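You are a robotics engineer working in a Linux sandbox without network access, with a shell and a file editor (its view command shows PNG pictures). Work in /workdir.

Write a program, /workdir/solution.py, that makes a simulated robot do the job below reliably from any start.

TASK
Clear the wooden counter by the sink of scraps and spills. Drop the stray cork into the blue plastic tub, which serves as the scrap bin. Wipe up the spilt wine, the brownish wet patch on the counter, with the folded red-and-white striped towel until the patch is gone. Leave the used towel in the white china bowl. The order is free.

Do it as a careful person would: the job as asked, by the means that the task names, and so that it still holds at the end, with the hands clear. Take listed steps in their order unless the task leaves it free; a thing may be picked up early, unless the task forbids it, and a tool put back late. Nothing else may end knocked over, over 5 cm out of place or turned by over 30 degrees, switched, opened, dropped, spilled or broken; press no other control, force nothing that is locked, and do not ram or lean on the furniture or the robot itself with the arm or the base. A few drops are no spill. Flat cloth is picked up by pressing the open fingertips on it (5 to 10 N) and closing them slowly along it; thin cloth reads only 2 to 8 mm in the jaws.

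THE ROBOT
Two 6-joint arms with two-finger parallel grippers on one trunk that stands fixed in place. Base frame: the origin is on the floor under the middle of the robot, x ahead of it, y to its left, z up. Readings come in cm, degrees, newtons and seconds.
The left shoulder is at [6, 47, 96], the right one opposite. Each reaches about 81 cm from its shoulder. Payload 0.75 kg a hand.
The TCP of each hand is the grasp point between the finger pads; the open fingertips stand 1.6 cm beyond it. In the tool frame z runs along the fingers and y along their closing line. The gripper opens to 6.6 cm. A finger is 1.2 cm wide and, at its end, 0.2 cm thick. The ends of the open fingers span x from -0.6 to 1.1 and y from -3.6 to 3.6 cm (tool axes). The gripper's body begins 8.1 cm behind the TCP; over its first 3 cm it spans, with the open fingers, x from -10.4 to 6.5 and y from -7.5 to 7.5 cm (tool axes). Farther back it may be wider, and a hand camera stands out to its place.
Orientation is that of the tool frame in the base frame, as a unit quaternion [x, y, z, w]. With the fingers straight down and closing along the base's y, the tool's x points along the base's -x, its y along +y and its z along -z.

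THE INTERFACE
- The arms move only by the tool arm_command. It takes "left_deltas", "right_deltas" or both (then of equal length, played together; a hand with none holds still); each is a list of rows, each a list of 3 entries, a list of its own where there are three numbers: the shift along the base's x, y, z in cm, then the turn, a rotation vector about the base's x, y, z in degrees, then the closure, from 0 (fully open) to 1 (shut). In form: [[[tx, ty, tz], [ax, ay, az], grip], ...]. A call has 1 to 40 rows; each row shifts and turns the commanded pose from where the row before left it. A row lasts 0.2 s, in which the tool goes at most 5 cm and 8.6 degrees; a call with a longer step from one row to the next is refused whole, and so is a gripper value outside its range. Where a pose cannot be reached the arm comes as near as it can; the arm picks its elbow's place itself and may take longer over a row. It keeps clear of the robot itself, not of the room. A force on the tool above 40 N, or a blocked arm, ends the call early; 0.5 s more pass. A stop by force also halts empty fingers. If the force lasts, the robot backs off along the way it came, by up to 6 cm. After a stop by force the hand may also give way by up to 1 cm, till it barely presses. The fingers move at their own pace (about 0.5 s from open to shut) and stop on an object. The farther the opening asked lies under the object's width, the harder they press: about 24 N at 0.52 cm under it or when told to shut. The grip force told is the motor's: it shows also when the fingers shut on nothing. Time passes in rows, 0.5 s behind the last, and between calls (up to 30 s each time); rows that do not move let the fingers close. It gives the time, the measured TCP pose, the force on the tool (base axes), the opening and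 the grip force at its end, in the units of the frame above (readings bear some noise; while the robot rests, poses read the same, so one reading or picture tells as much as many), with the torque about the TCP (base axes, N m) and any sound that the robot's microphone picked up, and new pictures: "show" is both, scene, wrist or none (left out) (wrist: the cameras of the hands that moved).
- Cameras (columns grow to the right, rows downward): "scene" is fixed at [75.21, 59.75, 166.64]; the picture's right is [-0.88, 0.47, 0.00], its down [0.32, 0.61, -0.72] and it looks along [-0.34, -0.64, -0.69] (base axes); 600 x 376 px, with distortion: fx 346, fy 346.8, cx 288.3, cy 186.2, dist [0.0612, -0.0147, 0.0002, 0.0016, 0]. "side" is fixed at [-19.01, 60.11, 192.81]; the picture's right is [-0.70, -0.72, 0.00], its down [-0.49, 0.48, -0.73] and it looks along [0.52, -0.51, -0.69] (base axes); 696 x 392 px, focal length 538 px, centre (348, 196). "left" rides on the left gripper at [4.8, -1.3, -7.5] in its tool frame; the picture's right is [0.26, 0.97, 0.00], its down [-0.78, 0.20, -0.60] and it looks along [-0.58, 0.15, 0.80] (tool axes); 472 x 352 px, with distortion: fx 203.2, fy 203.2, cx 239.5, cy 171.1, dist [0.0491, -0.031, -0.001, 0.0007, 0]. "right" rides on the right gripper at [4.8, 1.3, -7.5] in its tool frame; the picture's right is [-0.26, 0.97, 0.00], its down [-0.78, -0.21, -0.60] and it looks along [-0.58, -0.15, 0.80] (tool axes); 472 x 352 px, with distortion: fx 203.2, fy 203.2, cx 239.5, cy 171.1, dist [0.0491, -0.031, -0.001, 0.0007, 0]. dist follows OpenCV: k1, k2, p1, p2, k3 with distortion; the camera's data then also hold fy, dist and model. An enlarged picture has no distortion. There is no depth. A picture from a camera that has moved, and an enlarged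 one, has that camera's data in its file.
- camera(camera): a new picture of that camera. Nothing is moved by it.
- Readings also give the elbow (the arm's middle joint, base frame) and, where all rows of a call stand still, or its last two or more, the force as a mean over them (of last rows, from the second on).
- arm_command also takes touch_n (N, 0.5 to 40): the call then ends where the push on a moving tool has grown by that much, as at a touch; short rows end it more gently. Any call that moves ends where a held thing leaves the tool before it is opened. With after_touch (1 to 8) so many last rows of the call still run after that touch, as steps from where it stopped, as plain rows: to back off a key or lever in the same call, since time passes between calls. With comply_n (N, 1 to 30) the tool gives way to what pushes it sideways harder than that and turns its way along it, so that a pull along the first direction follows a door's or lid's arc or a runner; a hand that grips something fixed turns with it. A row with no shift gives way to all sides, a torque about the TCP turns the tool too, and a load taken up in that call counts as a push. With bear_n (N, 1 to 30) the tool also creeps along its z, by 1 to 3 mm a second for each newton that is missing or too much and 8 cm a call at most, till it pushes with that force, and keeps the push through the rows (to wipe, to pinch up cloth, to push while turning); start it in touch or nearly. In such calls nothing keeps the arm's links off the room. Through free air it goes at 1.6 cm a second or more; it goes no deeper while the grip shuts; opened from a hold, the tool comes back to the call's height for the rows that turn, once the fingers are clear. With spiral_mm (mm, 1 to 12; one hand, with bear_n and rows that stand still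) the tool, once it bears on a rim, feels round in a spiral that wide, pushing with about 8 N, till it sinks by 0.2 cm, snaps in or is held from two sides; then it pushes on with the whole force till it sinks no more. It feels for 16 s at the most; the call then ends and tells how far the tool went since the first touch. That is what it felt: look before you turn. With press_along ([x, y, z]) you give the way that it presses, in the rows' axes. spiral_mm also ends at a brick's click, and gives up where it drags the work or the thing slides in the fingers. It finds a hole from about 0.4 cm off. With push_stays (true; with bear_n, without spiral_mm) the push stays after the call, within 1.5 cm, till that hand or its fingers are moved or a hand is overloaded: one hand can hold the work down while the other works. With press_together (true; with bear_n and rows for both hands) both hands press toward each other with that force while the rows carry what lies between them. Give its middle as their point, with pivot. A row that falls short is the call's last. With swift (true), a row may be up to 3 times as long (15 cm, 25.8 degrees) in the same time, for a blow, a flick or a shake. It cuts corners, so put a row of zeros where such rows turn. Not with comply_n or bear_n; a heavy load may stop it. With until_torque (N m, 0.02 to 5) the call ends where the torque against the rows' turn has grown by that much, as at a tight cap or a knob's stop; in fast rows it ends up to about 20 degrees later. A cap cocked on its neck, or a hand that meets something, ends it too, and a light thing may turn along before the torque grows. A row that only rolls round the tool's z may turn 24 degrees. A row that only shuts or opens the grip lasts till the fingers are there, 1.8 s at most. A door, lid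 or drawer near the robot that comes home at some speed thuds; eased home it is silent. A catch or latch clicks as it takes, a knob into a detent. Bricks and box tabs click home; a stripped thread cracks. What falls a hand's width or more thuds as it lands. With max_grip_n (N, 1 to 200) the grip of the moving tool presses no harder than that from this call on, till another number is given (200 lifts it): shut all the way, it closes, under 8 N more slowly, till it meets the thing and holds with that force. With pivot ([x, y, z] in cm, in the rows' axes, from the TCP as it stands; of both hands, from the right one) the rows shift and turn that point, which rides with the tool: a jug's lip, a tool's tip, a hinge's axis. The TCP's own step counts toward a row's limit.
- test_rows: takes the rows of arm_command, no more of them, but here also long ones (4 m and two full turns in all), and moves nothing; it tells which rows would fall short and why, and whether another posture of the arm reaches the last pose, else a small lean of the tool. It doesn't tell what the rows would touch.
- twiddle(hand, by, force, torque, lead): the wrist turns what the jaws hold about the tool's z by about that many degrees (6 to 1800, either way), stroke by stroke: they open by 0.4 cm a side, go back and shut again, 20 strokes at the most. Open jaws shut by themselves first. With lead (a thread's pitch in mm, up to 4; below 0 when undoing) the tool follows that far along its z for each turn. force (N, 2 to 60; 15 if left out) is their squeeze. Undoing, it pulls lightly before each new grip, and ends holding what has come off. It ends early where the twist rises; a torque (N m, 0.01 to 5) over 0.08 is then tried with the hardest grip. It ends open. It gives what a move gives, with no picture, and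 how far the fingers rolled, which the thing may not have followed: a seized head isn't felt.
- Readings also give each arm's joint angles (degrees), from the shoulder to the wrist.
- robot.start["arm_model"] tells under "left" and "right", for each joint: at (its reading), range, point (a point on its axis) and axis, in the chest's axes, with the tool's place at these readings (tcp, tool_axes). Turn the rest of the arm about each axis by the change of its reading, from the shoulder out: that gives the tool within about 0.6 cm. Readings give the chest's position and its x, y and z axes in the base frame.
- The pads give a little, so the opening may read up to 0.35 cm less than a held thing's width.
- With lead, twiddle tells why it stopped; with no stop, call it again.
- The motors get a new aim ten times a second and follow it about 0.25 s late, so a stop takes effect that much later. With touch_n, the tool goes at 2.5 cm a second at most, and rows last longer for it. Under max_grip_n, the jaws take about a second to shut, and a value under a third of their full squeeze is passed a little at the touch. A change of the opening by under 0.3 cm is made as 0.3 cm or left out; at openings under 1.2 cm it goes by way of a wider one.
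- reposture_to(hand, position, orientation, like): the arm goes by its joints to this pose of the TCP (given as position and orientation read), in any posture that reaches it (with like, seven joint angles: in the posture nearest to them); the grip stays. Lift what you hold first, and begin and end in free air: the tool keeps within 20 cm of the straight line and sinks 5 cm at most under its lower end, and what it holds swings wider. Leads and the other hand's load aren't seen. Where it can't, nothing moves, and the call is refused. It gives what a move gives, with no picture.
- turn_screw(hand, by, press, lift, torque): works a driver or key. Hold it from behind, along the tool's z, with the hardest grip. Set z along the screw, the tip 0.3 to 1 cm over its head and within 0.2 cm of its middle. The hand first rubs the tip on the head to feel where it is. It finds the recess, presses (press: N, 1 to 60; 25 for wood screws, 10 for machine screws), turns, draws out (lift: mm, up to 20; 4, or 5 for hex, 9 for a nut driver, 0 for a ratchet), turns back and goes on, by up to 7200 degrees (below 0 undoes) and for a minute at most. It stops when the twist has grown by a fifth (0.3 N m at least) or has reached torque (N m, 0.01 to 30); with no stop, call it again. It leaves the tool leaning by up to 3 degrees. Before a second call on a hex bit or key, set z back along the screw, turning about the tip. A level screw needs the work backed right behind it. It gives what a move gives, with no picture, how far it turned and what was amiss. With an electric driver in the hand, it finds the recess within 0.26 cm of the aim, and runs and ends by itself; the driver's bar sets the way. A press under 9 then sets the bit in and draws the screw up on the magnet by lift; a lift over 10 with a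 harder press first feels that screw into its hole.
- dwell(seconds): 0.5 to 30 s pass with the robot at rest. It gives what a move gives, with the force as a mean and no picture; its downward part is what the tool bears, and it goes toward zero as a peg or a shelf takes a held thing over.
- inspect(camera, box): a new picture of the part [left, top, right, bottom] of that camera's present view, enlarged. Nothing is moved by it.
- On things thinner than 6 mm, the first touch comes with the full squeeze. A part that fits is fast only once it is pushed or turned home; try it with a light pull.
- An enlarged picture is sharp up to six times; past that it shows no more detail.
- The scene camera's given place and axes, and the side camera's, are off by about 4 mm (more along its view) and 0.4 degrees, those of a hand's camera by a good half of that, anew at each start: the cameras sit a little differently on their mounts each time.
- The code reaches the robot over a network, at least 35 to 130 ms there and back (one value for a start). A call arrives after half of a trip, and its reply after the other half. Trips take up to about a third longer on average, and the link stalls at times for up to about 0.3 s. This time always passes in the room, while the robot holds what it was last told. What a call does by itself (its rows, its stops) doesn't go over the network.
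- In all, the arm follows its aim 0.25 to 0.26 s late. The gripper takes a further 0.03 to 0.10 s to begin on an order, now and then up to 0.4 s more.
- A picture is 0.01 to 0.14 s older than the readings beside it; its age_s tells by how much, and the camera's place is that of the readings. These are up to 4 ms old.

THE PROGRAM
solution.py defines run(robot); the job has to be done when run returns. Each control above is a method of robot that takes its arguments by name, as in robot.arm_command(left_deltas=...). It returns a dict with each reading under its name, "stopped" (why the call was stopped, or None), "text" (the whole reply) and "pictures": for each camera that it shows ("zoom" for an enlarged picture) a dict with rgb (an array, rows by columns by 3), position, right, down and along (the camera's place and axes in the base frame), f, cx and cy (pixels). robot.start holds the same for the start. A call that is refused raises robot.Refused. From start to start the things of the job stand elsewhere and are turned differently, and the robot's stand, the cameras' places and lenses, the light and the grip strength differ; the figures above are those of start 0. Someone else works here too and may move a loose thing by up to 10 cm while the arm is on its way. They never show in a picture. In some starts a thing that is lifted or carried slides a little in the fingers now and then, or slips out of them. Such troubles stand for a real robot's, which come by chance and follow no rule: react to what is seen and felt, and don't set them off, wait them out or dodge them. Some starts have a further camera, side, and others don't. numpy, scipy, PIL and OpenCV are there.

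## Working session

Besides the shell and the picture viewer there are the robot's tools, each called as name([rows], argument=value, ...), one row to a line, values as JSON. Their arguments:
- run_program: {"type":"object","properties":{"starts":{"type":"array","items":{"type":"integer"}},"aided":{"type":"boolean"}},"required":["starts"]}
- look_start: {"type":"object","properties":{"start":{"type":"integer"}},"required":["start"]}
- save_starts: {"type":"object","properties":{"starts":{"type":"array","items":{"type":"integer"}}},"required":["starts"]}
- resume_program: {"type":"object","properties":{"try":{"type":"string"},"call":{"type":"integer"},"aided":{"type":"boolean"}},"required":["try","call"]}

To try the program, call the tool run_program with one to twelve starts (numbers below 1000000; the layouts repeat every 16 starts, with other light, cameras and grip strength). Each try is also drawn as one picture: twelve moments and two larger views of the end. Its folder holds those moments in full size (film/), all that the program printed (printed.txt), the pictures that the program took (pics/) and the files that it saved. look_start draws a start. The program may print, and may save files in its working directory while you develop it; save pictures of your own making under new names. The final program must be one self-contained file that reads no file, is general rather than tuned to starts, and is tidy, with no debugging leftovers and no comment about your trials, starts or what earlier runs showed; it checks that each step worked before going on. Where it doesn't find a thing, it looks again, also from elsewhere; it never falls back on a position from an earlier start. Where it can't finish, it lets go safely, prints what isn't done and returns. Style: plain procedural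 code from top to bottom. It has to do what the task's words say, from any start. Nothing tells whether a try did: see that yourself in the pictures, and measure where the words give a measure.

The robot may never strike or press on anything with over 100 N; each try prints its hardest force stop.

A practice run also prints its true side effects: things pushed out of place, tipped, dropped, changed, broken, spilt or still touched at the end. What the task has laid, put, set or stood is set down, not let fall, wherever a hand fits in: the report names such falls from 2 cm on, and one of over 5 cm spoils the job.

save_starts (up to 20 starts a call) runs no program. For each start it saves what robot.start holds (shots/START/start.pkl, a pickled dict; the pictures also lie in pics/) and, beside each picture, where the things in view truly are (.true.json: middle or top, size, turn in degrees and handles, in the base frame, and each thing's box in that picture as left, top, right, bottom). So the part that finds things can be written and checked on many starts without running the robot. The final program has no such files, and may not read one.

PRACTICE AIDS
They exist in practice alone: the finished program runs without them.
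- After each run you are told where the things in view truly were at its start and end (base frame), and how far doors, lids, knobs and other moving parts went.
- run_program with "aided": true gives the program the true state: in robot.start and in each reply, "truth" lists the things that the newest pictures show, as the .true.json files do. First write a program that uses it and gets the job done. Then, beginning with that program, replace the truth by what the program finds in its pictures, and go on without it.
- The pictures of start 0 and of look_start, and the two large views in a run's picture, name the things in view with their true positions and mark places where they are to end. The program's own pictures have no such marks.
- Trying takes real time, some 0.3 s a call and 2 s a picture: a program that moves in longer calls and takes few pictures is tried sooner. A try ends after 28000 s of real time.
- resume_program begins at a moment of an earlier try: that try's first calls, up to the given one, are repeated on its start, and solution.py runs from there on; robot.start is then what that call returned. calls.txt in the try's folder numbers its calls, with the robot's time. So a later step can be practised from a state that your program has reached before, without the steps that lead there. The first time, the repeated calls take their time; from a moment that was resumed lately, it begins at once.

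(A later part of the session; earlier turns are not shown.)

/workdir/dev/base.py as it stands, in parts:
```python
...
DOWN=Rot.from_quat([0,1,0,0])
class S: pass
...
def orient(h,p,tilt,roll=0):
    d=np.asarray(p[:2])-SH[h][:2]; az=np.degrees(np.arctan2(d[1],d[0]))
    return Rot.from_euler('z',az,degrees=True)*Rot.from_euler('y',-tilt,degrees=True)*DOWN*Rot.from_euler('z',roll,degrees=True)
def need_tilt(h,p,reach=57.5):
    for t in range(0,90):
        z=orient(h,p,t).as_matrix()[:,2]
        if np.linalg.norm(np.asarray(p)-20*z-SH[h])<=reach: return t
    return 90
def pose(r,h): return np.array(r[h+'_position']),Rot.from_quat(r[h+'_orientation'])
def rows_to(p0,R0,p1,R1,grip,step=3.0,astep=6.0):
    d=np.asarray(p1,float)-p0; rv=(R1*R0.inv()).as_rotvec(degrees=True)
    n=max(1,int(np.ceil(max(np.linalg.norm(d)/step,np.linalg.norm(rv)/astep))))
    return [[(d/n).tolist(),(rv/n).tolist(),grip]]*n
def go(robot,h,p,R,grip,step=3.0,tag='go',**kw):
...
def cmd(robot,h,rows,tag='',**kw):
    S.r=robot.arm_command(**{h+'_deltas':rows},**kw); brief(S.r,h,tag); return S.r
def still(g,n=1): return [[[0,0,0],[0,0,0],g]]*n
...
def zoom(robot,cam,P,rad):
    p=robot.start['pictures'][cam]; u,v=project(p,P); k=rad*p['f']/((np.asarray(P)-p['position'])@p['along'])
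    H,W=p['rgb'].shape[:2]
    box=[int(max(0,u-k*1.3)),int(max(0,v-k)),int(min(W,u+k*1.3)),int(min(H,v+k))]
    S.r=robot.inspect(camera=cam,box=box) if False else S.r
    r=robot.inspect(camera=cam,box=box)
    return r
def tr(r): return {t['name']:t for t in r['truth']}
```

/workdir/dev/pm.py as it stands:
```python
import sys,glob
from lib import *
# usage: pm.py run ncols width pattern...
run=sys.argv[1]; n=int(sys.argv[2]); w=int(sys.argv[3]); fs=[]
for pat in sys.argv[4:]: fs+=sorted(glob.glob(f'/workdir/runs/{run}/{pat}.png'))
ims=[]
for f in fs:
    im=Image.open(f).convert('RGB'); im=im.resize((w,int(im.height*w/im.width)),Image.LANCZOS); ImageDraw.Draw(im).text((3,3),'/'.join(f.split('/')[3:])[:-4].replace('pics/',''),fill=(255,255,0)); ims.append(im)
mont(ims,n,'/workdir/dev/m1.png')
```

View /workdir/dev/m1.png

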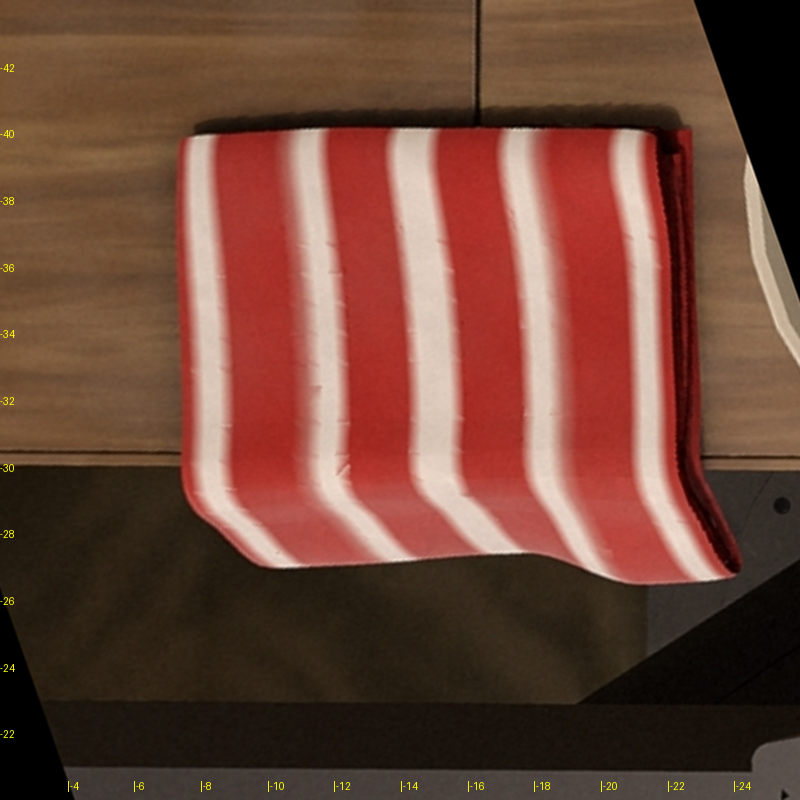

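```bash
cd /workdir; cat > dev/e7.py <<'E'
def Z(h): return S.r[h+'_position'][2]
def quiet(robot,h,rows,**kw):
    S.r=robot.arm_command(**{h+'_deltas':rows},**kw); return S.r
def goq(robot,h,p,R,grip,step=3.0,**kw):
    p0,R0=pose(S.r,h); return quiet(robot,h,rows_to(p0,R0,p,R,grip,step),**kw)
def lean_of(h,R): return (R.inv()*pose(S.r,h)[1]).as_rotvec(degrees=True)[0]
def run(robot):
    S.r=robot.start
    h='right'
    for dyaw in (0,90):
      lean=None
      for off,F,n in [(0,7,10),(1.3,7,10),(2.6,12,4)]:
        t=tr(S.r)['folded tea towel']; c=np.array(t['centre']); c[2]=90.8
        yaw=t['yaw']+dyaw; yaw=(yaw-40+90)%180-90+40
        R=Rot.from_euler('z',yaw,degrees=True)*DOWN
        c=c+off*R.as_matrix()[:,1]
        print('=====',dyaw,off,F)
        if lean is None:
            m=[]
            for a in (-8,8):
                Ra=R*Rot.from_euler('x',a,degrees=True)
                goq(robot,h,c+[0,0,7],Ra,0); goq(robot,h,c+[0,0,3.6],Ra,0)
                quiet(robot,h,still(0,10),bear_n=F); m.append((lean_of(h,R),Z(h)))
            k=3.45*np.pi/180
            lean=(m[0][0]+m[1][0])/2+(m[0][1]-m[1][1])/(2*k)
            print(np.round(m,2).tolist(),'lean',lean,'zmin',m[0][1]-k*(lean-m[0][0]))
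        Ra=R*Rot.from_euler('x',lean,degrees=True)
        goq(robot,h,c+[0,0,7],Ra,0); goq(robot,h,c+[0,0,3.6],Ra,0)
        quiet(robot,h,still(0,10),bear_n=F); print('lean now',round(lean_of(h,R),2),Z(h))
        cmd(robot,h,[[[0,0,0],[0,0,0],g] for g in np.linspace(0,0.5,n+1)[1:].tolist()],'pinch',bear_n=F,show='wrist')
        cmd(robot,h,[[[0,0,0],[0,0,0],g] for g in np.linspace(0.5,1,6)[1:].tolist()],'pinch',bear_n=F)
        quiet(robot,h,[[[0,0,1.],[0,0,0],1]]*9)
        t2=tr(S.r)['folded tea towel']; print(S.r[h+'_width'],np.round(np.array(t2['centre'])-t['centre'],1),t2['foot_top_z'])
        if S.r[h+'_width']>0.1:
            zoom(robot,'scene',c+[0,0,5],16)
            goq(robot,h,c+[0,0,4],R,1,step=1.5)
            quiet(robot,h,still(0,4)); quiet(robot,h,[[[0,0,1.],[0,0,0],0]]*8)
E
cat dev/base.py dev/e7.py > solution.py
```

```text
(no output)
```

run_program(starts=[5], aided=true)

```text
start 5: the program ran to its end; ended at 90 s after 48 calls; force stops 0; side effects: clean towel was laid on the spill, not wiped over it; picture: runs/008_start5/film.png
truly, at the start (base frame, cm): cork middle [44.7, 7.8, 91.3], turned 88.0 degrees; food tub middle [65.7, 14.1, 94.0], turned 107.0 degrees; folded tea towel middle [42.3, -14.1, 90.8], turned 89.0 degrees; china bowl middle [40.0, -37.0, 94.3], turned -90.0 degrees
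truly, at the end (base frame, cm): cork middle [44.7, 7.8, 91.3], turned 88.0 degrees; food tub middle [65.7, 14.1, 94.0], turned 107.0 degrees; folded tea towel middle [47.0, -17.3, 90.8], turned 89.0 degrees; china bowl middle [40.0, -37.0, 94.3], turned -90.0 degrees; bagged parcel middle [68.3, -24.4, 98.0], turned -90.0 degrees; bagged parcel middle [48.9, -18.8, 63.3], turned -90.0 degrees; bagged parcel middle [61.4, -50.4, 98.0], turned -90.0 degrees
===== 0 0 7
[[-7.14, 93.67], [9.57, 93.89]] lean -0.6114475605825636 zmin 93.27704595432947
lean now -0.49 93.6
pinch      t=18.7 p=[42.31, -13.92, 93.49] z=[-0.01  0.01 -1.  ] F=[3.6, 3.6, 11.6] w=3.33 g=0.2 stop=None
pinch      t=20.3 p=[42.18, -13.83, 93.35] z=[-0.01  0.01 -1.  ] F=[6.1, 6.7, 14.9] w=0.0 g=23.6 stop=None
0.0 [1.5 0.3 0. ] [89.9, 91.7]
===== 0 1.3 7
lean now 0.47 93.64
pinch      t=30.0 p=[42.12, -13.41, 93.5] z=[ 0.01  0.02 -1.  ] F=[3.3, 6.1, 18.0] w=3.36 g=2.6 stop=None
pinch      t=31.7 p=[42.1, -13.4, 93.35] z=[ 0.01  0.02 -1.  ] F=[-2.9, -1.8, 8.3] w=0.0 g=25.8 stop=None
0.0 [1.6 0.2 0. ] [89.9, 91.7]
===== 0 2.6 12
lean now 0.06 93.63
pinch      t=39.9 p=[42.4, -13.4, 93.49] z=[-0.01  0.02 -1.  ] F=[-3.3, -0.7, 14.4] w=3.31 g=1.5 stop=None
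pinch      t=41.7 p=[42.33, -13.23, 93.38] z=[-0.    0.02 -1.  ] F=[-7.4, -3.6, 10.6] w=0.0 g=25.1 stop=None
0.0 [1.9 0.3 0. ] [89.9, 91.7]
===== 90 0 7
[[-7.92, 93.78], [8.26, 93.88]] lean -0.6627954236467719 zmin 93.34278001316973
lean now -1.87 93.46
pinch      t=63.1 p=[47.25, -12.8, 93.4] z=[ 0.04  0.05 -1.  ] F=[14.0, 14.6, 15.5] w=3.36 g=1.5 stop=None
pinch      t=64.9 p=[47.18, -12.74, 93.42] z=[ 0.04  0.06 -1.  ] F=[-5.9, -0.6, 4.3] w=0.0 g=25.5 stop=None
0.0 [-0.1 -1.3  0. ] [89.9, 91.7]
===== 90 1.3 7
lean now -1.04 93.53
pinch      t=74.3 p=[47.15, -12.75, 93.44] z=[ 0.01  0.03 -1.  ] F=[13.6, 15.4, 17.6] w=3.33 g=0.0 stop=None
pinch      t=76.8 p=[47.03, -12.6, 93.39] z=[ 0.01  0.04 -1.  ] F=[6.2, 9.4, 15.0] w=0.0 g=24.7 stop=None
0.0 [-0.2 -1.8  0. ] [89.9, 91.7]
===== 90 2.6 12
lean now -2.42 93.44
pinch      t=85.4 p=[47.03, -13.24, 93.43] z=[ 0.04  0.06 -1.  ] F=[-0.7, 2.1, 9.5] w=3.31 g=1.9 stop=None
pinch      t=87.2 p=[47.05, -13.15, 93.41] z=[ 0.05  0.06 -1.  ] F=[10.5, 12.0, 18.7] w=0.0 g=25.4 stop=None
0.0 [ 0.  -0.9  0. ] [89.9, 91.7]
```

```bash
cd /workdir/dev; d=$(ls ../runs | tail -1); head -14 ../runs/$d/printed.txt; python3 pm.py $d 3 400 'pics/*_zoom' 'pics/00[1-9]_right' 'pics/0[1-9]?_right'
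```

```text
===== 0 0 7
[[-7.14, 93.67], [9.57, 93.89]] lean -0.6114475605825636 zmin 93.27704595432947
lean now -0.49 93.6
pinch      t=18.7 p=[42.31, -13.92, 93.49] z=[-0.01  0.01 -1.  ] F=[3.6, 3.6, 11.6] w=3.33 g=0.2 stop=None
pinch      t=20.3 p=[42.18, -13.83, 93.35] z=[-0.01  0.01 -1.  ] F=[6.1, 6.7, 14.9] w=0.0 g=23.6 stop=None
0.0 [1.5 0.3 0. ] [89.9, 91.7]
===== 0 1.3 7
lean now 0.47 93.64
pinch      t=30.0 p=[42.12, -13.41, 93.5] z=[ 0.01  0.02 -1.  ] F=[3.3, 6.1, 18.0] w=3.36 g=2.6 stop=None
pinch      t=31.7 p=[42.1, -13.4, 93.35] z=[ 0.01  0.02 -1.  ] F=[-2.9, -1.8, 8.3] w=0.0 g=25.8 stop=None
0.0 [1.6 0.2 0. ] [89.9, 91.7]
===== 0 2.6 12
lean now 0.06 93.63
pinch      t=39.9 p=[42.4, -13.4, 93.49] z=[-0.01  0.02 -1.  ] F=[-3.3, -0.7, 14.4] w=3.31 g=1.5 stop=None
```

```bash
cd /workdir; cat >> dev/base.py <<'E'
def Z(h): return S.r[h+'_position'][2]
def quiet(robot,h,rows,**kw):
    S.r=robot.arm_command(**{h+'_deltas':rows},**kw)
    if S.r['stopped']: print('STOP',S.r['stopped'][:90])
    return S.r
def goq(robot,h,p,R,grip,step=3.0,**kw):
    p0,R0=pose(S.r,h); return quiet(robot,h,rows_to(p0,R0,p,R,grip,step),**kw)
def tw(): t=tr(S.r)['folded tea towel']; return t['centre'],t['yaw'],t['foot_top_z']
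E
cat > dev/e8.py <<'E'
def drag(robot,h,xy,F=5):
    p0,R0=pose(S.r,h); p=np.array([xy[0],xy[1],p0[2]])
    R=orient(h,p,max(15,need_tilt(h,p,55)))
    cmd(robot,h,rows_to(p0,R0,p,R,1,1.0),'drag',bear_n=F,press_along=[0,0,-1]); print(tw())
def run(robot):
    S.r=robot.start
    h='left'
    c=np.array(tw()[0]); R=orient(h,c,need_tilt(h,c+[0,0,3],55))
    zoom(robot,'scene',[52,20,90],12)
    goq(robot,h,c+[0,0,8],R,1); goq(robot,h,c+[0,0,3.6],R,1)
    cmd(robot,h,still(1,10),'bear',bear_n=5,press_along=[0,0,-1])
    drag(robot,h,[45,18]); drag(robot,h,[40,0])
    zoom(robot,'scene',[52,20,90],12)
    drag(robot,h,[52,18]); drag(robot,h,[40,0])
    zoom(robot,'scene',[52,20,90],12)
    drag(robot,h,[52,18]); drag(robot,h,[40,-5])
    quiet(robot,h,[[[0,0,1.5],[0,0,0],1]]*8)
    goq(robot,h,[30,40,115],DOWN,0)
    zoom(robot,'scene',[52,20,90],12)
    h='right'
    c,yaw,_=tw(); c=np.array(c)
    # edge normal closest to the tangential direction
    best=min(range(4),key=lambda k:np.cos(np.radians(yaw+90*k-135)))
    a=np.radians(yaw+90*best); n=np.array([np.cos(a),np.sin(a),0]); print('normal',n)
    lean=20
    ydir=-n
    xdir=np.cross(ydir,[0,0,-1]); 
    R=Rot.from_matrix(np.c_[xdir,ydir,[0,0,-1]])
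    R=Rot.from_rotvec(np.cross([0,0,-1],-n)*np.radians(lean))*R
    M=R.as_matrix()
    tip=np.array([c[0],c[1],90])+n*(8.1+1.0)
    p=tip+3.4*M[:,1]-1.6*M[:,2]
    goq(robot,h,p+[0,0,12],R,0); go(robot,h,p+[0,0,3],R,0); go(robot,h,p+[0,0,1],R,0)
    cmd(robot,h,still(0,10),'bear',bear_n=6,press_along=[0,0,-1],show='wrist')
    cmd(robot,h,[[[0,0,0],[0,0,0],g] for g in np.linspace(0,0.4,6)[1:].tolist()],'pinch',bear_n=6,press_along=[0,0,-1],show='wrist')
    cmd(robot,h,[[[0,0,0],[0,0,0],g] for g in np.linspace(0.4,1,7)[1:].tolist()],'pinch',bear_n=6,press_along=[0,0,-1],show='wrist')
    zoom(robot,'scene',c,13)
    cmd(robot,h,[[[0,0,1.],[0,0,0],1]]*18,'lift',show='wrist'); print(tw())
    zoom(robot,'scene',c+[0,0,8],18)
E
cat dev/base.py dev/e8.py > solution.py
```

```text
(no output)
```

run_program(starts=[0], aided=true)

```text
start 0: the program ran to its end; ended at 54 s after 24 calls; force stops 0; side effects: none; picture: runs/009_start0/film.png
truly, at the start (base frame, cm): cork middle [55.1, 32.9, 91.3], turned -58.0 degrees; food tub middle [74.5, 21.7, 94.0], turned -111.0 degrees; folded tea towel middle [40.7, 1.2, 90.8], turned -33.0 degrees; china bowl middle [43.7, -25.0, 94.3], turned -90.0 degrees; bagged parcel middle [65.1, -38.3, 98.0], turned -90.0 degrees
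truly, at the end (base frame, cm): cork middle [55.1, 32.9, 91.3], turned -58.0 degrees; food tub middle [74.5, 21.7, 94.0], turned -111.0 degrees; folded tea towel middle [42.8, -0.8, 90.8], turned -14.0 degrees; china bowl middle [43.7, -25.0, 94.3], turned -90.0 degrees; bagged parcel middle [72.0, -12.4, 98.0], turned -90.0 degrees; bagged parcel middle [65.1, -38.3, 98.0], turned -90.0 degrees; bagged parcel middle [48.9, -8.8, 63.3], turned -90.0 degrees
bear       t=6.5 p=[40.85, 0.79, 93.35] z=[ 0.18 -0.24 -0.95] F=[3.8, -3.9, 10.1] w=0.0 g=18.0 stop=None
drag       t=10.7 p=[44.53, 16.85, 93.42] z=[ 0.2  -0.17 -0.96] F=[9.2, -13.1, 8.9] w=0.0 g=17.6 stop=None
([44.1, 16.2, 90.8], -23.0, [89.9, 91.7])
drag       t=14.9 p=[41.53, 2.13, 93.39] z=[ 0.21 -0.23 -0.95] F=[-8.1, 19.4, 8.1] w=0.0 g=18.0 stop=None
([42.0, 3.3, 90.8], -29.0, [89.9, 91.7])
drag       t=19.7 p=[50.32, 16.11, 93.41] z=[ 0.19 -0.16 -0.97] F=[1.3, -4.9, 9.5] w=0.0 g=17.2 stop=None
([49.4, 15.3, 90.8], -21.0, [89.9, 91.7])
drag       t=24.3 p=[41.5, 1.57, 93.38] z=[ 0.2  -0.23 -0.95] F=[-9.1, 19.6, 7.3] w=0.0 g=17.2 stop=None
([43.0, 3.8, 90.9], -24.0, [89.8, 91.9])
drag       t=29.1 p=[50.16, 15.85, 93.41] z=[ 0.2  -0.16 -0.97] F=[-6.2, -2.7, 8.5] w=0.0 g=17.9 stop=None
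([49.8, 15.5, 90.8], -20.0, [89.9, 91.7])
drag       t=34.6 p=[41.58, -3.1, 93.4] z=[ 0.28 -0.38 -0.88] F=[-7.4, 17.4, 9.6] w=0.0 g=18.1 stop=None
([42.9, -0.7, 90.9], -14.0, [89.8, 92.1])
normal [ 0.97029573 -0.2419219   0.        ]
go         t=44.9 p=[43.99, -14.49, 107.1] z=[-0.24  0.11 -0.97] F=[-9.3, -6.3, -2.2] w=6.59 g=0.1 stop=None
      err [ -5.07 -12.13  11.43] [ -4.7  -3.5 -21. ]
go         t=45.8 p=[44.07, -14.04, 106.32] z=[-0.24  0.11 -0.96] F=[-5.0, -5.7, -0.2] w=6.59 g=0.0 stop=None
      err [ -4.99 -11.68  12.65] [ -4.6  -3.2 -19.9]
bear       t=48.5 p=[44.24, -13.79, 101.45] z=[-0.27  0.09 -0.96] F=[26.2, 17.6, 7.4] w=6.59 g=0.0 stop=None
pinch      t=50.2 p=[44.19, -13.76, 100.01] z=[-0.27  0.1  -0.96] F=[21.5, 15.4, 4.8] w=3.91 g=0.1 stop=None
pinch      t=52.2 p=[44.14, -13.87, 99.55] z=[-0.27  0.09 -0.96] F=[27.7, 20.1, 7.6] w=0.0 g=17.1 stop=None
lift       t=54.2 p=[44.03, -13.95, 106.54] z=[-0.24  0.11 -0.97] F=[-5.0, -4.0, 0.1] w=0.0 g=17.4 stop=None
([42.8, -0.8, 90.8], -14.0, [89.9, 91.7])
```

```bash
cd /workdir/dev; d=$(ls ../runs | tail -1);  python3 pm.py $d 4 380 'pics/*_zoom' 'pics/00[1-9]_right' 'pics/0[1-9]?_right'
```

```text
(no output)
```

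View /workdir/dev/m1.png

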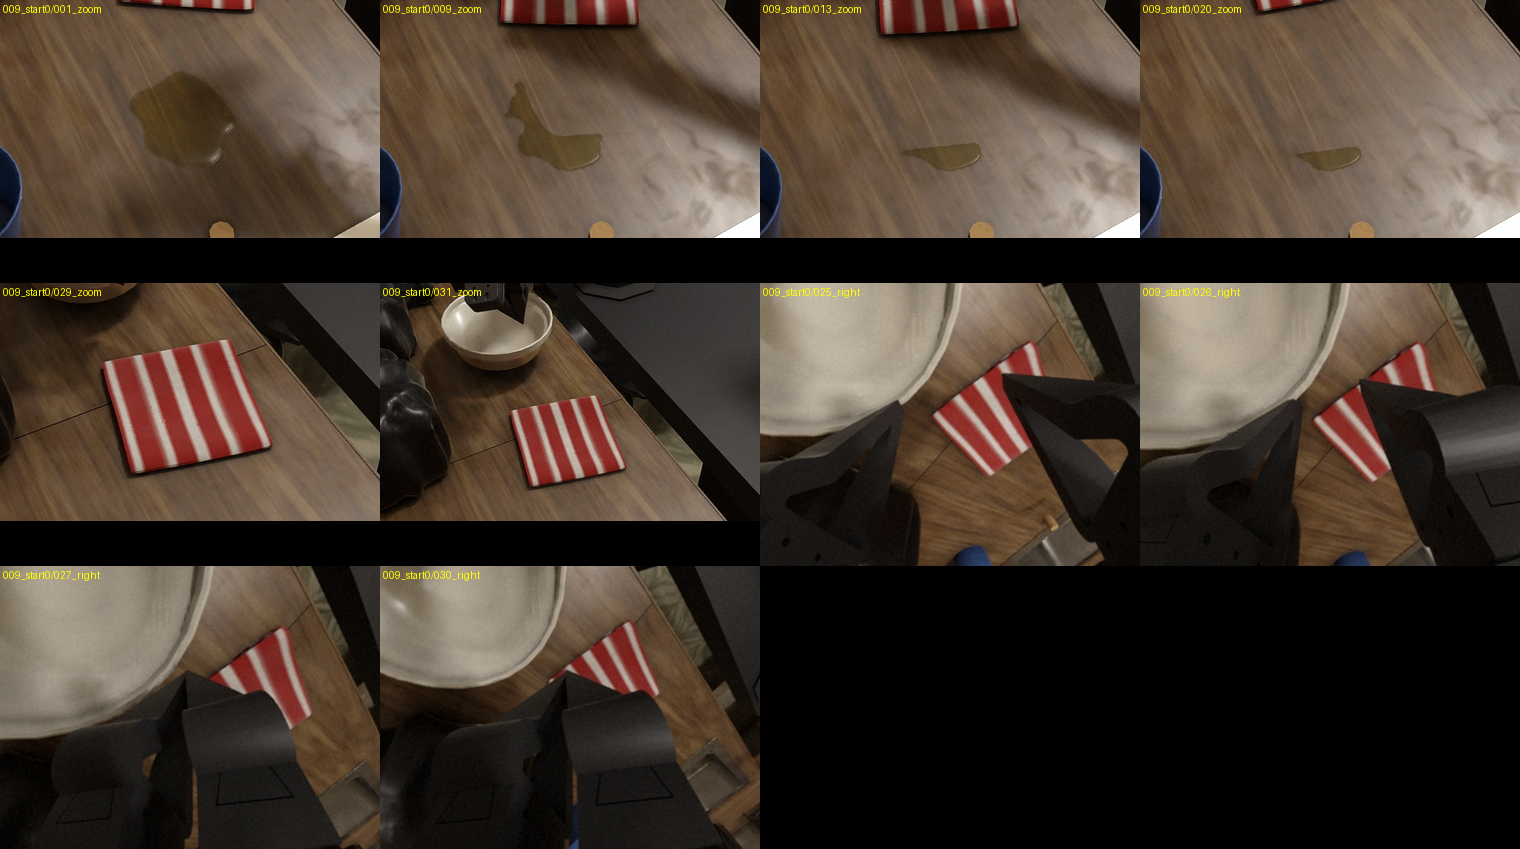

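```bash
cd /workdir; cat > dev/e9.py <<'E'
def run(robot):
    S.r=robot.start
    h='right'
    for lean,F in [(20,6),(30,6),(14,6)]:
        c,yaw,_=tw(); c=np.array(c)
        best=max(range(4),key=lambda k:np.cos(np.radians(yaw+90*k-195)))
        a=np.radians(yaw+90*best); n=np.array([np.cos(a),np.sin(a),0]); print('==== normal',n,lean,F)
        ydir=n
        xdir=np.cross(ydir,[0,0,-1])
        R=Rot.from_matrix(np.c_[xdir,ydir,[0,0,-1]])
        R=Rot.from_rotvec(np.cross([0,0,-1],-n)*np.radians(lean))*R
        M=R.as_matrix()
        tip=np.array([c[0],c[1],90])+n*(8.1+0.8)
        p=tip-3.4*M[:,1]-1.6*M[:,2]
        goq(robot,h,p+[0,0,12],R,0); goq(robot,h,p+[0,0,3],R,0); go(robot,h,p+[0,0,1],R,0)
        cmd(robot,h,still(0,10),'bear',bear_n=F,press_along=[0,0,-1],show='wrist')
        cmd(robot,h,[[[0,0,0],[0,0,0],g] for g in np.linspace(0,0.4,6)[1:].tolist()],'pinch',bear_n=F,press_along=[0,0,-1],show='wrist')
        cmd(robot,h,[[[0,0,0],[0,0,0],g] for g in np.linspace(0.4,1,7)[1:].tolist()],'pinch',bear_n=F,press_along=[0,0,-1],show='wrist')
        zoom(robot,'scene',c,13); print(tw())
        cmd(robot,h,[[[0,0,1.5],[0,0,0],1]]*12,'lift'); print(tw())
        if S.r[h+'_width']>0.1:
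            zoom(robot,'scene',c+[0,0,8],18); zoom(robot,'side',c+[0,0,8],18); return
E
cat dev/base.py dev/e9.py > solution.py
```

```text
(no output)
```

run_program(starts=[5], aided=true)

```text
start 5: the program ran to its end; ended at 100 s after 24 calls; force stops 0; side effects: clean towel was laid on the spill, not wiped over it; picture: runs/010_start5/film.png
truly, at the start (base frame, cm): cork middle [44.7, 7.8, 91.3], turned 88.0 degrees; food tub middle [65.7, 14.1, 94.0], turned 107.0 degrees; folded tea towel middle [42.3, -14.1, 90.8], turned 89.0 degrees; china bowl middle [40.0, -37.0, 94.3], turned -90.0 degrees
truly, at the end (base frame, cm): cork middle [44.7, 7.8, 91.3], turned 88.0 degrees; food tub middle [65.7, 14.1, 94.0], turned 107.0 degrees; folded tea towel middle [47.4, -12.3, 90.8], turned 103.0 degrees; china bowl middle [40.0, -37.0, 94.3], turned -90.0 degrees; bagged parcel middle [68.3, -24.4, 98.0], turned -90.0 degrees
==== normal [-0.9998477   0.01745241  0.        ] 20 6
go         t=6.0 p=[35.94, -14.1, 93.74] z=[ 0.35 -0.   -0.94] F=[-0.6, 0.5, 5.2] w=6.61 g=0.1 stop=None
      err [-0.11 -0.11  0.07] [ 0.3 -0.4 -0.1]
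bear       t=8.6 p=[35.92, -14.01, 92.55] z=[ 0.35  0.   -0.94] F=[-3.7, -3.0, 5.4] w=6.58 g=0.1 stop=None
pinch      t=10.1 p=[35.81, -13.99, 91.98] z=[ 0.35 -0.   -0.94] F=[-3.2, -3.6, 7.7] w=3.97 g=0.7 stop=None
pinch      t=28.3 p=[35.89, -13.87, 92.14] z=[ 0.36  0.01 -0.93] F=[-3.6, -1.1, 10.4] w=2.29 g=30.3 stop=None
([43.8, -13.6, 90.8], 91.0, [89.9, 91.7])
lift       t=31.3 p=[36.04, -13.94, 108.41] z=[ 0.33 -0.02 -0.94] F=[-2.6, -4.3, -8.5] w=0.0 g=23.3 stop=None
([44.1, -13.4, 90.8], 94.0, [89.9, 91.7])
==== normal [-0.99756405 -0.06975647  0.        ] 30 6
go         t=34.6 p=[37.31, -13.88, 94.0] z=[ 0.5   0.03 -0.86] F=[-0.9, 0.6, 5.2] w=6.58 g=0.0 stop=None
      err [-0.05 -0.01 -0.09] [-0.2 -0.3  0.1]
bear       t=37.1 p=[37.38, -13.84, 92.73] z=[ 0.51  0.04 -0.86] F=[-3.5, -2.0, 8.5] w=6.55 g=0.0 stop=None
pinch      t=38.7 p=[37.41, -13.85, 92.01] z=[ 0.51  0.03 -0.86] F=[-2.0, 0.7, 13.8] w=3.94 g=0.1 stop=None
pinch      t=59.9 p=[37.55, -13.78, 91.66] z=[ 0.51  0.04 -0.86] F=[-1.6, 1.0, 7.7] w=2.41 g=30.8 stop=None
([45.2, -13.1, 90.8], 93.0, [89.9, 91.7])
lift       t=62.9 p=[37.61, -13.69, 107.16] z=[ 0.49  0.   -0.87] F=[0.1, 0.1, -8.6] w=0.0 g=25.7 stop=None
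([45.7, -13.1, 90.8], 99.0, [89.9, 91.7])
==== normal [-0.98768834 -0.15643447  0.        ] 14 6
go         t=66.4 p=[39.89, -14.1, 93.52] z=[ 0.24  0.03 -0.97] F=[2.2, 1.1, 6.6] w=6.58 g=0.1 stop=None
      err [ 0.1  -0.06  0.14] [-0.3  0.1  0.2]
bear       t=68.9 p=[39.89, -14.06, 92.4] z=[ 0.24  0.04 -0.97] F=[-4.0, -4.0, 4.8] w=6.58 g=0.1 stop=None
pinch      t=70.7 p=[39.92, -14.03, 92.3] z=[ 0.25  0.04 -0.97] F=[-0.1, 1.5, 10.4] w=4.15 g=5.4 stop=None
pinch      t=96.6 p=[40.02, -14.03, 92.5] z=[ 0.25  0.04 -0.97] F=[-2.7, -3.0, 9.5] w=3.45 g=28.8 stop=None
([47.0, -12.5, 91.0], 101.0, [89.9, 92.2])
lift       t=99.7 p=[40.13, -14.01, 108.87] z=[ 0.23  0.02 -0.97] F=[-8.1, -9.7, -9.7] w=0.0 g=25.1 stop=None
([47.4, -12.3, 90.8], 103.0, [89.9, 91.7])
```

```bash
cd /workdir/dev; d=$(ls ../runs | tail -1);  python3 pm.py $d 4 380 'pics/*_zoom' 'pics/00[1-9]_right' 'pics/0[1-9]?_right'
```

```text
(no output)
```

View /workdir/dev/m1.png

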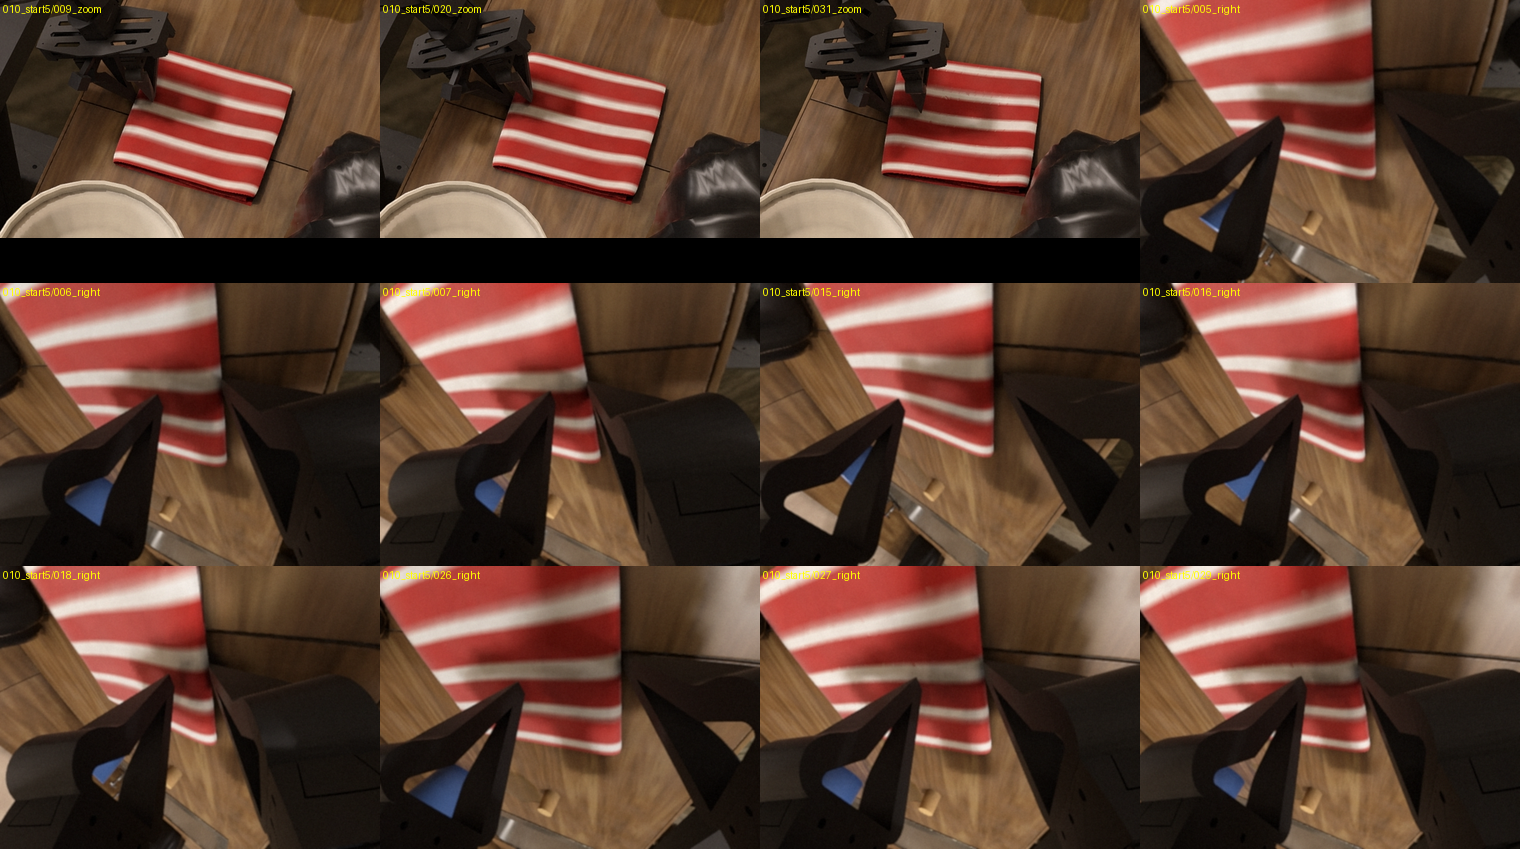

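```bash
cd /workdir; cat > dev/e10.py <<'E'
def run(robot):
    S.r=robot.start
    h='right'
    # firm top pinch
    c,yaw,_=tw(); c=np.array(c)
    R=Rot.from_euler('z',0,degrees=True)*DOWN*Rot.from_euler('x',-3,degrees=True)
    goq(robot,h,c+[0,0,8],R,0); goq(robot,h,c+[0,0,3.6],R,0)
    cmd(robot,h,still(0,12),'bear',bear_n=20)
    cmd(robot,h,[[[0,0,0],[0,0,0],g] for g in np.linspace(0,0.5,8)[1:].tolist()],'pinch',bear_n=20,show='wrist'); print(tw())
    quiet(robot,h,[[[0,0,1.],[0,0,0],0.5]]*6); quiet(robot,h,still(1,2))
    c,yaw,_=tw(); c=np.array(c); R=Rot.from_euler('z',45,degrees=True)*DOWN
    goq(robot,h,c+[0,0,5],R,1); goq(robot,h,c+[0,0,3.3],R,1)
    quiet(robot,h,still(1,8),bear_n=5)
    for i in range(3):
        d=30.1-3.3+8.2-tw()[0][0]
        if abs(d)<0.3: break
        n=int(abs(d)/0.7)+1
        cmd(robot,h,[[[(d-0.6)/n,0,0],[0,0,0],1]]*n,'drag',bear_n=5); print(tw())
    quiet(robot,h,[[[0,0,1.],[0,0,0],1]]*8)
    c,yaw,_=tw(); c=np.array(c)
    a=np.radians(55)
    z=np.array([np.sin(a),0,-np.cos(a)]); y=-np.array([np.cos(a),0,np.sin(a)]); x=np.cross(y,z); print(x)
    R=Rot.from_matrix(np.c_[x,y,z])
    C=np.array([29.7,c[1],91.0]); p=C-1.6*z
    goq(robot,h,p-5*z+[0,0,5],R,0); go(robot,h,p-4*z+0.6*y,R,0,show='wrist'); go(robot,h,p+0.6*y,R,0,step=1,show='wrist'); print(S.r[h+'_joint angles'])
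    go(robot,h,p,R,0.3)
    cmd(robot,h,still(0.55,2),'close',show='wrist')
    cmd(robot,h,still(1,4),'close',show='wrist'); print(tw())
    zoom(robot,'scene',c,14)
    cmd(robot,h,[[[0,0,1.],[0,0,0],1]]*6,'lift',show='wrist'); print(tw())
    go(robot,h,[36,c[1],112],Rot.from_euler('z',90,degrees=True)*DOWN,1,step=1.5,show='wrist'); print(tw())
    zoom(robot,'scene',[36,c[1],104],16); zoom(robot,'side',[36,c[1],104],16)
E
cat dev/base.py dev/e10.py > solution.py
```

```text
(no output)
```

run_program(starts=[5], aided=true)

```text
start 5: the program ran to its end; ended at 38 s after 24 calls; force stops 0; side effects: clean towel is still touched; clean towel was laid on the spill, not wiped over it; picture: runs/011_start5/film.png
truly, at the start (base frame, cm): cork middle [44.7, 7.8, 91.3], turned 88.0 degrees; food tub middle [65.7, 14.1, 94.0], turned 107.0 degrees; folded tea towel middle [42.3, -14.1, 90.8], turned 89.0 degrees; china bowl middle [40.0, -37.0, 94.3], turned -90.0 degrees
truly, at the end (base frame, cm): cork middle [44.7, 7.8, 91.3], turned 88.0 degrees; food tub middle [65.7, 14.1, 94.0], turned 107.0 degrees; folded tea towel middle [34.5, -15.9, 104.8], turned 86.0 degrees; china bowl middle [40.0, -37.0, 94.3], turned -90.0 degrees; bagged parcel middle [68.3, -24.4, 98.0], turned -90.0 degrees
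bear       t=6.5 p=[42.56, -13.96, 93.47] z=[ 0.01  0.07 -1.  ] F=[-0.2, -1.0, 23.6] w=6.61 g=0.6 stop=None
pinch      t=8.7 p=[42.83, -14.13, 93.44] z=[ 0.03  0.07 -1.  ] F=[-2.7, -4.1, 24.3] w=3.42 g=3.3 stop=None
([42.5, -13.5, 90.8], 89.0, [89.9, 91.7])
drag       t=19.4 p=[35.21, -13.76, 93.38] z=[ 0.03 -0.   -1.  ] F=[15.6, 9.4, 10.5] w=0.0 g=25.5 stop=None
([35.6, -13.8, 90.8], 90.0, [89.9, 91.7])
drag       t=20.2 p=[34.0, -13.74, 93.4] z=[ 0.03 -0.   -1.  ] F=[14.3, 10.2, 12.0] w=0.0 g=25.6 stop=None
([34.4, -13.8, 90.8], 90.0, [89.9, 91.7])
drag       t=21.0 p=[33.89, -13.73, 93.38] z=[ 0.03  0.   -1.  ] F=[14.9, 9.3, 11.1] w=0.0 g=25.6 stop=None
([34.3, -13.8, 90.8], 90.0, [89.9, 91.7])
[ 0. -1.  0.]
go         t=27.2 p=[24.69, -13.92, 94.88] z=[ 0.83  0.02 -0.56] F=[-2.4, 2.0, 5.3] w=6.58 g=0.1 stop=None
      err [-0.08 -0.12  1.16] [ 1.2 -0.7  0.3]
go         t=28.8 p=[27.89, -14.11, 91.18] z=[ 0.82 -0.   -0.57] F=[-2.3, -3.8, 3.8] w=6.58 g=0.0 stop=None
      err [-0.16 -0.31 -0.25] [-0.2  0.  -0.2]
[80.5, 12.6, 0.0, 122.7, -68.9, 60.0, 36.4]
go         t=30.1 p=[28.44, -14.1, 91.34] z=[ 0.82 -0.01 -0.58] F=[-3.2, -6.8, -0.7] w=4.58 g=0.1 stop=None
      err [ 0.05 -0.3  -0.58] [-1.   0.2  0.1]
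close      t=31.2 p=[28.46, -14.01, 91.37] z=[ 0.82 -0.01 -0.57] F=[-1.3, -8.0, -2.0] w=2.99 g=0.4 stop=None
close      t=32.8 p=[28.53, -13.91, 91.6] z=[ 0.82 -0.   -0.57] F=[-1.7, -6.2, 0.3] w=2.12 g=32.8 stop=None
([34.7, -13.8, 91.3], 89.0, [89.5, 93.1])
lift       t=34.6 p=[28.47, -13.91, 96.35] z=[ 0.82 -0.02 -0.58] F=[2.3, -0.7, -9.0] w=1.74 g=32.9 stop=None
([34.1, -14.2, 93.9], 88.0, [89.4, 98.4])
go         t=37.7 p=[36.09, -13.36, 113.12] z=[ 0.    0.01 -1.  ] F=[-15.3, -16.0, -15.6] w=1.65 g=33.4 stop=None
      err [0.09 0.44 1.12] [ 0.6 -0.  -1.9]
([34.5, -15.9, 104.8], 86.0, [95.0, 114.5])
```

```bash
cd /workdir/dev; d=$(ls ../runs | tail -1); head -4 ../runs/$d/printed.txt;  python3 pm.py $d 4 380 'pics/00[1-9]_right' 'pics/0[1-9]?_right' 'pics/*_zoom' 
```

```text
bear       t=6.5 p=[42.56, -13.96, 93.47] z=[ 0.01  0.07 -1.  ] F=[-0.2, -1.0, 23.6] w=6.61 g=0.6 stop=None
pinch      t=8.7 p=[42.83, -14.13, 93.44] z=[ 0.03  0.07 -1.  ] F=[-2.7, -4.1, 24.3] w=3.42 g=3.3 stop=None
([42.5, -13.5, 90.8], 89.0, [89.9, 91.7])
drag       t=19.4 p=[35.21, -13.76, 93.38] z=[ 0.03 -0.   -1.  ] F=[15.6, 9.4, 10.5] w=0.0 g=25.5 stop=None
```

View /workdir/dev/m1.png

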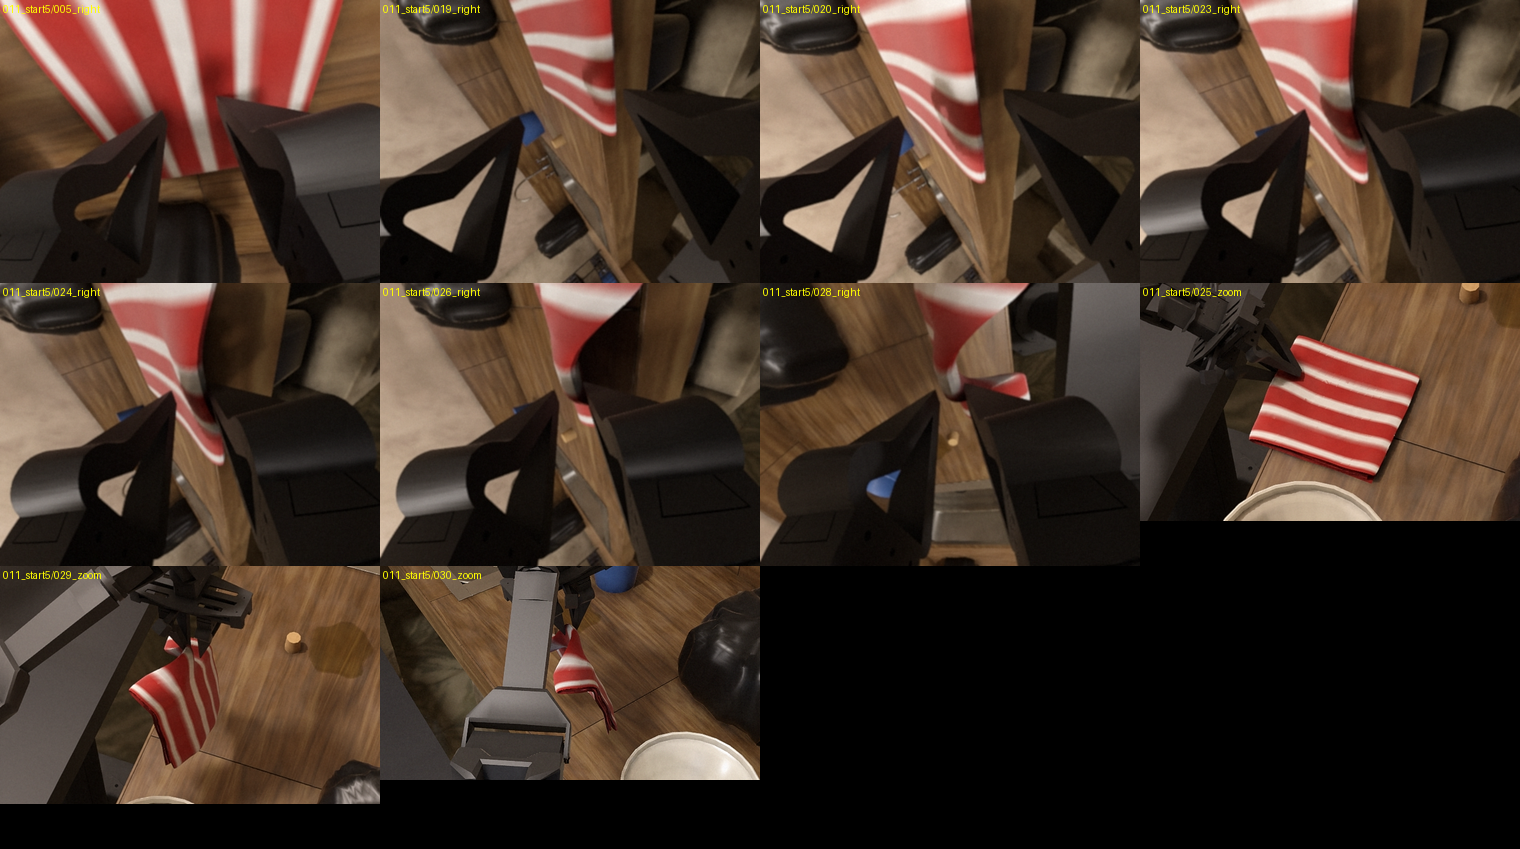

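```bash
cd /workdir; tail -4 runs/011_start5/calls.txt; cat > dev/e11.py <<'E'
def run(robot):
    S.r=robot.start
    h='right'
    st=robot.camera(camera='scene'); robot.start['pictures']=dict(st['pictures']); robot.start['pictures'].update(robot.camera(camera='side')['pictures'])
    b=np.array([40,-37,90.]); R=Rot.from_euler('z',90,degrees=True)*DOWN
    go(robot,h,[38,-14,118],R,1,step=2)
    go(robot,h,b+[3,0,27],R,1,step=2); print(tw())
    zoom(robot,'scene',b+[0,0,12],16)
    go(robot,h,b+[3,0,20],R,1,step=1); print(tw())
    zoom(robot,'scene',b+[0,0,10],14)
    go(robot,h,b+[-1,0,15],R,1,step=1); print(tw())
    zoom(robot,'scene',b+[0,0,8],14)
    go(robot,h,b+[-4,0,10],R,1,step=1); print(tw())
    zoom(robot,'scene',b+[0,0,8],14)
    cmd(robot,h,still(0.3,4),'open'); print(tw())
    cmd(robot,h,[[[0,0,1.5],[0,0,0],0.3]]*10,'up'); print(tw())
    go(robot,h,[25,-25,116],R,1)
    zoom(robot,'scene',b+[0,0,6],12); zoom(robot,'side',b+[0,0,6],12)
    go(robot,h,b+[0,0,16],R,1); go(robot,h,b+[0,0,6],R,1,step=1);print(tw())
    go(robot,h,b+[0,0,20],R,1); go(robot,h,[25,-25,116],R,1); print(tw())
    zoom(robot,'scene',b+[0,0,6],12); zoom(robot,'side',b+[0,0,6],12)
E
cat dev/base.py dev/e11.py > solution.py
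```

```text
21 34.6 s arm_command
22 37.7 s arm_command
23 37.7 s inspect
24 37.8 s inspect
```

resume_program(try="011_start5", call=22, aided=true)

```text
start 5: the program ran to its end; ended at 63 s after 22 calls; force stops 1, the hardest at 44 N; side effects: clean towel was laid on the spill, not wiped over it; picture: runs/012_start5/film.png
truly, at the start (base frame, cm): cork middle [44.7, 7.8, 91.3], turned 88.0 degrees; food tub middle [65.7, 14.1, 94.0], turned 107.0 degrees; folded tea towel middle [42.3, -14.1, 90.8], turned 89.0 degrees; china bowl middle [40.0, -37.0, 94.3], turned -90.0 degrees
truly, at the end (base frame, cm): cork middle [44.7, 7.8, 91.3], turned 88.0 degrees; food tub middle [65.7, 14.1, 94.0], turned 107.0 degrees; folded tea towel middle [37.4, -39.2, 96.5], turned 82.0 degrees; china bowl middle [36.9, -36.6, 94.3], turned -105.0 degrees
go         t=39.1 p=[37.25, -13.63, 115.32] z=[-0.01  0.   -1.  ] F=[6.5, 8.1, 7.7] w=1.65 g=33.0 stop=None
      err [-0.75  0.37 -2.68] [ 0.2  0.5 -0.9]
go         t=42.3 p=[43.78, -36.84, 116.6] z=[-0.02  0.01 -1.  ] F=[3.1, 1.9, -5.2] w=1.59 g=33.5 stop=None
      err [ 0.78  0.16 -0.4 ] [ 0.6  1.2 -0.2]
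([41.9, -40.1, 108.3], 88.0, [98.5, 118.2])
go         t=44.3 p=[42.67, -37.25, 110.25] z=[ 0.  0. -1.] F=[16.7, 3.6, 9.1] w=1.59 g=33.4 stop=None
      err [-0.33 -0.25  0.25] [ 0.2 -0.2  0.4]
([43.7, -40.8, 102.9], 90.0, [93.9, 111.9])
go         t=46.3 p=[38.77, -37.15, 105.29] z=[ 0.01 -0.   -1.  ] F=[14.0, 2.8, 4.8] w=1.59 g=32.8 stop=None
      err [-0.23 -0.15  0.29] [-0.  -0.3 -0.2]
([41.7, -41.2, 98.9], 91.0, [90.8, 107.0])
go         t=48.1 p=[35.85, -37.29, 100.87] z=[ 0.03 -0.   -1.  ] F=[9.3, 0.6, 6.8] w=1.59 g=32.5 stop=None
      err [-0.15 -0.29  0.87] [-0.2 -1.5 -0.2]
([38.4, -39.5, 97.2], 91.0, [89.3, 105.1])
open       t=49.8 p=[35.67, -37.13, 100.71] z=[ 0.02  0.   -1.  ] F=[5.5, 0.7, 3.7] w=4.61 g=0.2 stop=None
([38.8, -40.1, 96.8], 89.0, [89.3, 104.3])
up         t=52.4 p=[35.77, -37.03, 115.45] z=[ 0.02  0.01 -1.  ] F=[-10.3, -3.2, -11.3] w=4.61 g=0.0 stop=None
([38.8, -40.2, 95.9], 87.0, [89.5, 102.4])
go         t=54.2 p=[24.94, -24.98, 116.02] z=[ 0.   -0.01 -1.  ] F=[-5.5, -6.2, -12.0] w=0.0 g=23.3 stop=None
      err [-0.06  0.02  0.02] [-0.5 -0.2  0. ]
go         t=56.5 p=[39.98, -36.87, 106.65] z=[ 0.  0. -1.] F=[1.9, 0.7, 6.5] w=0.0 g=23.5 stop=None
      err [-0.02  0.13  0.65] [ 0.2 -0.1  0. ]
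go         t=59.3 p=[40.34, -37.13, 99.35] z=[ 0.07  0.02 -1.  ] F=[-7.6, -1.8, -0.4] w=0.03 g=0.7 stop=stopped in row 11 (right hand): the force on the tool passed its limit at 44 N (the readings are from after the stop); the commanded pose is now the measured one
      err [ 0.34 -0.13  3.35] [ 1.1 -3.8 -0.1]
([38.4, -39.0, 96.6], 89.0, [89.7, 103.5])
go         t=60.6 p=[39.92, -36.98, 109.9] z=[ 0.01  0.   -1.  ] F=[-12.7, -4.4, -8.1] w=0.0 g=0.1 stop=None
      err [-0.08  0.02 -0.1 ] [-0.  -0.3  0. ]
go         t=62.6 p=[25.73, -24.94, 115.77] z=[-0.02 -0.02 -1.  ] F=[-0.4, -0.8, -8.4] w=0.0 g=0.1 stop=None
      err [ 0.73  0.06 -0.23] [-1.2  0.9  0. ]
([37.4, -39.2, 96.5], 82.0, [90.2, 102.8])
```

```bash
cd /workdir/dev; d=$(ls ../runs | tail -1);  python3 pm.py $d 4 380 'pics/*_zoom' 
```

```text
(no output)
```

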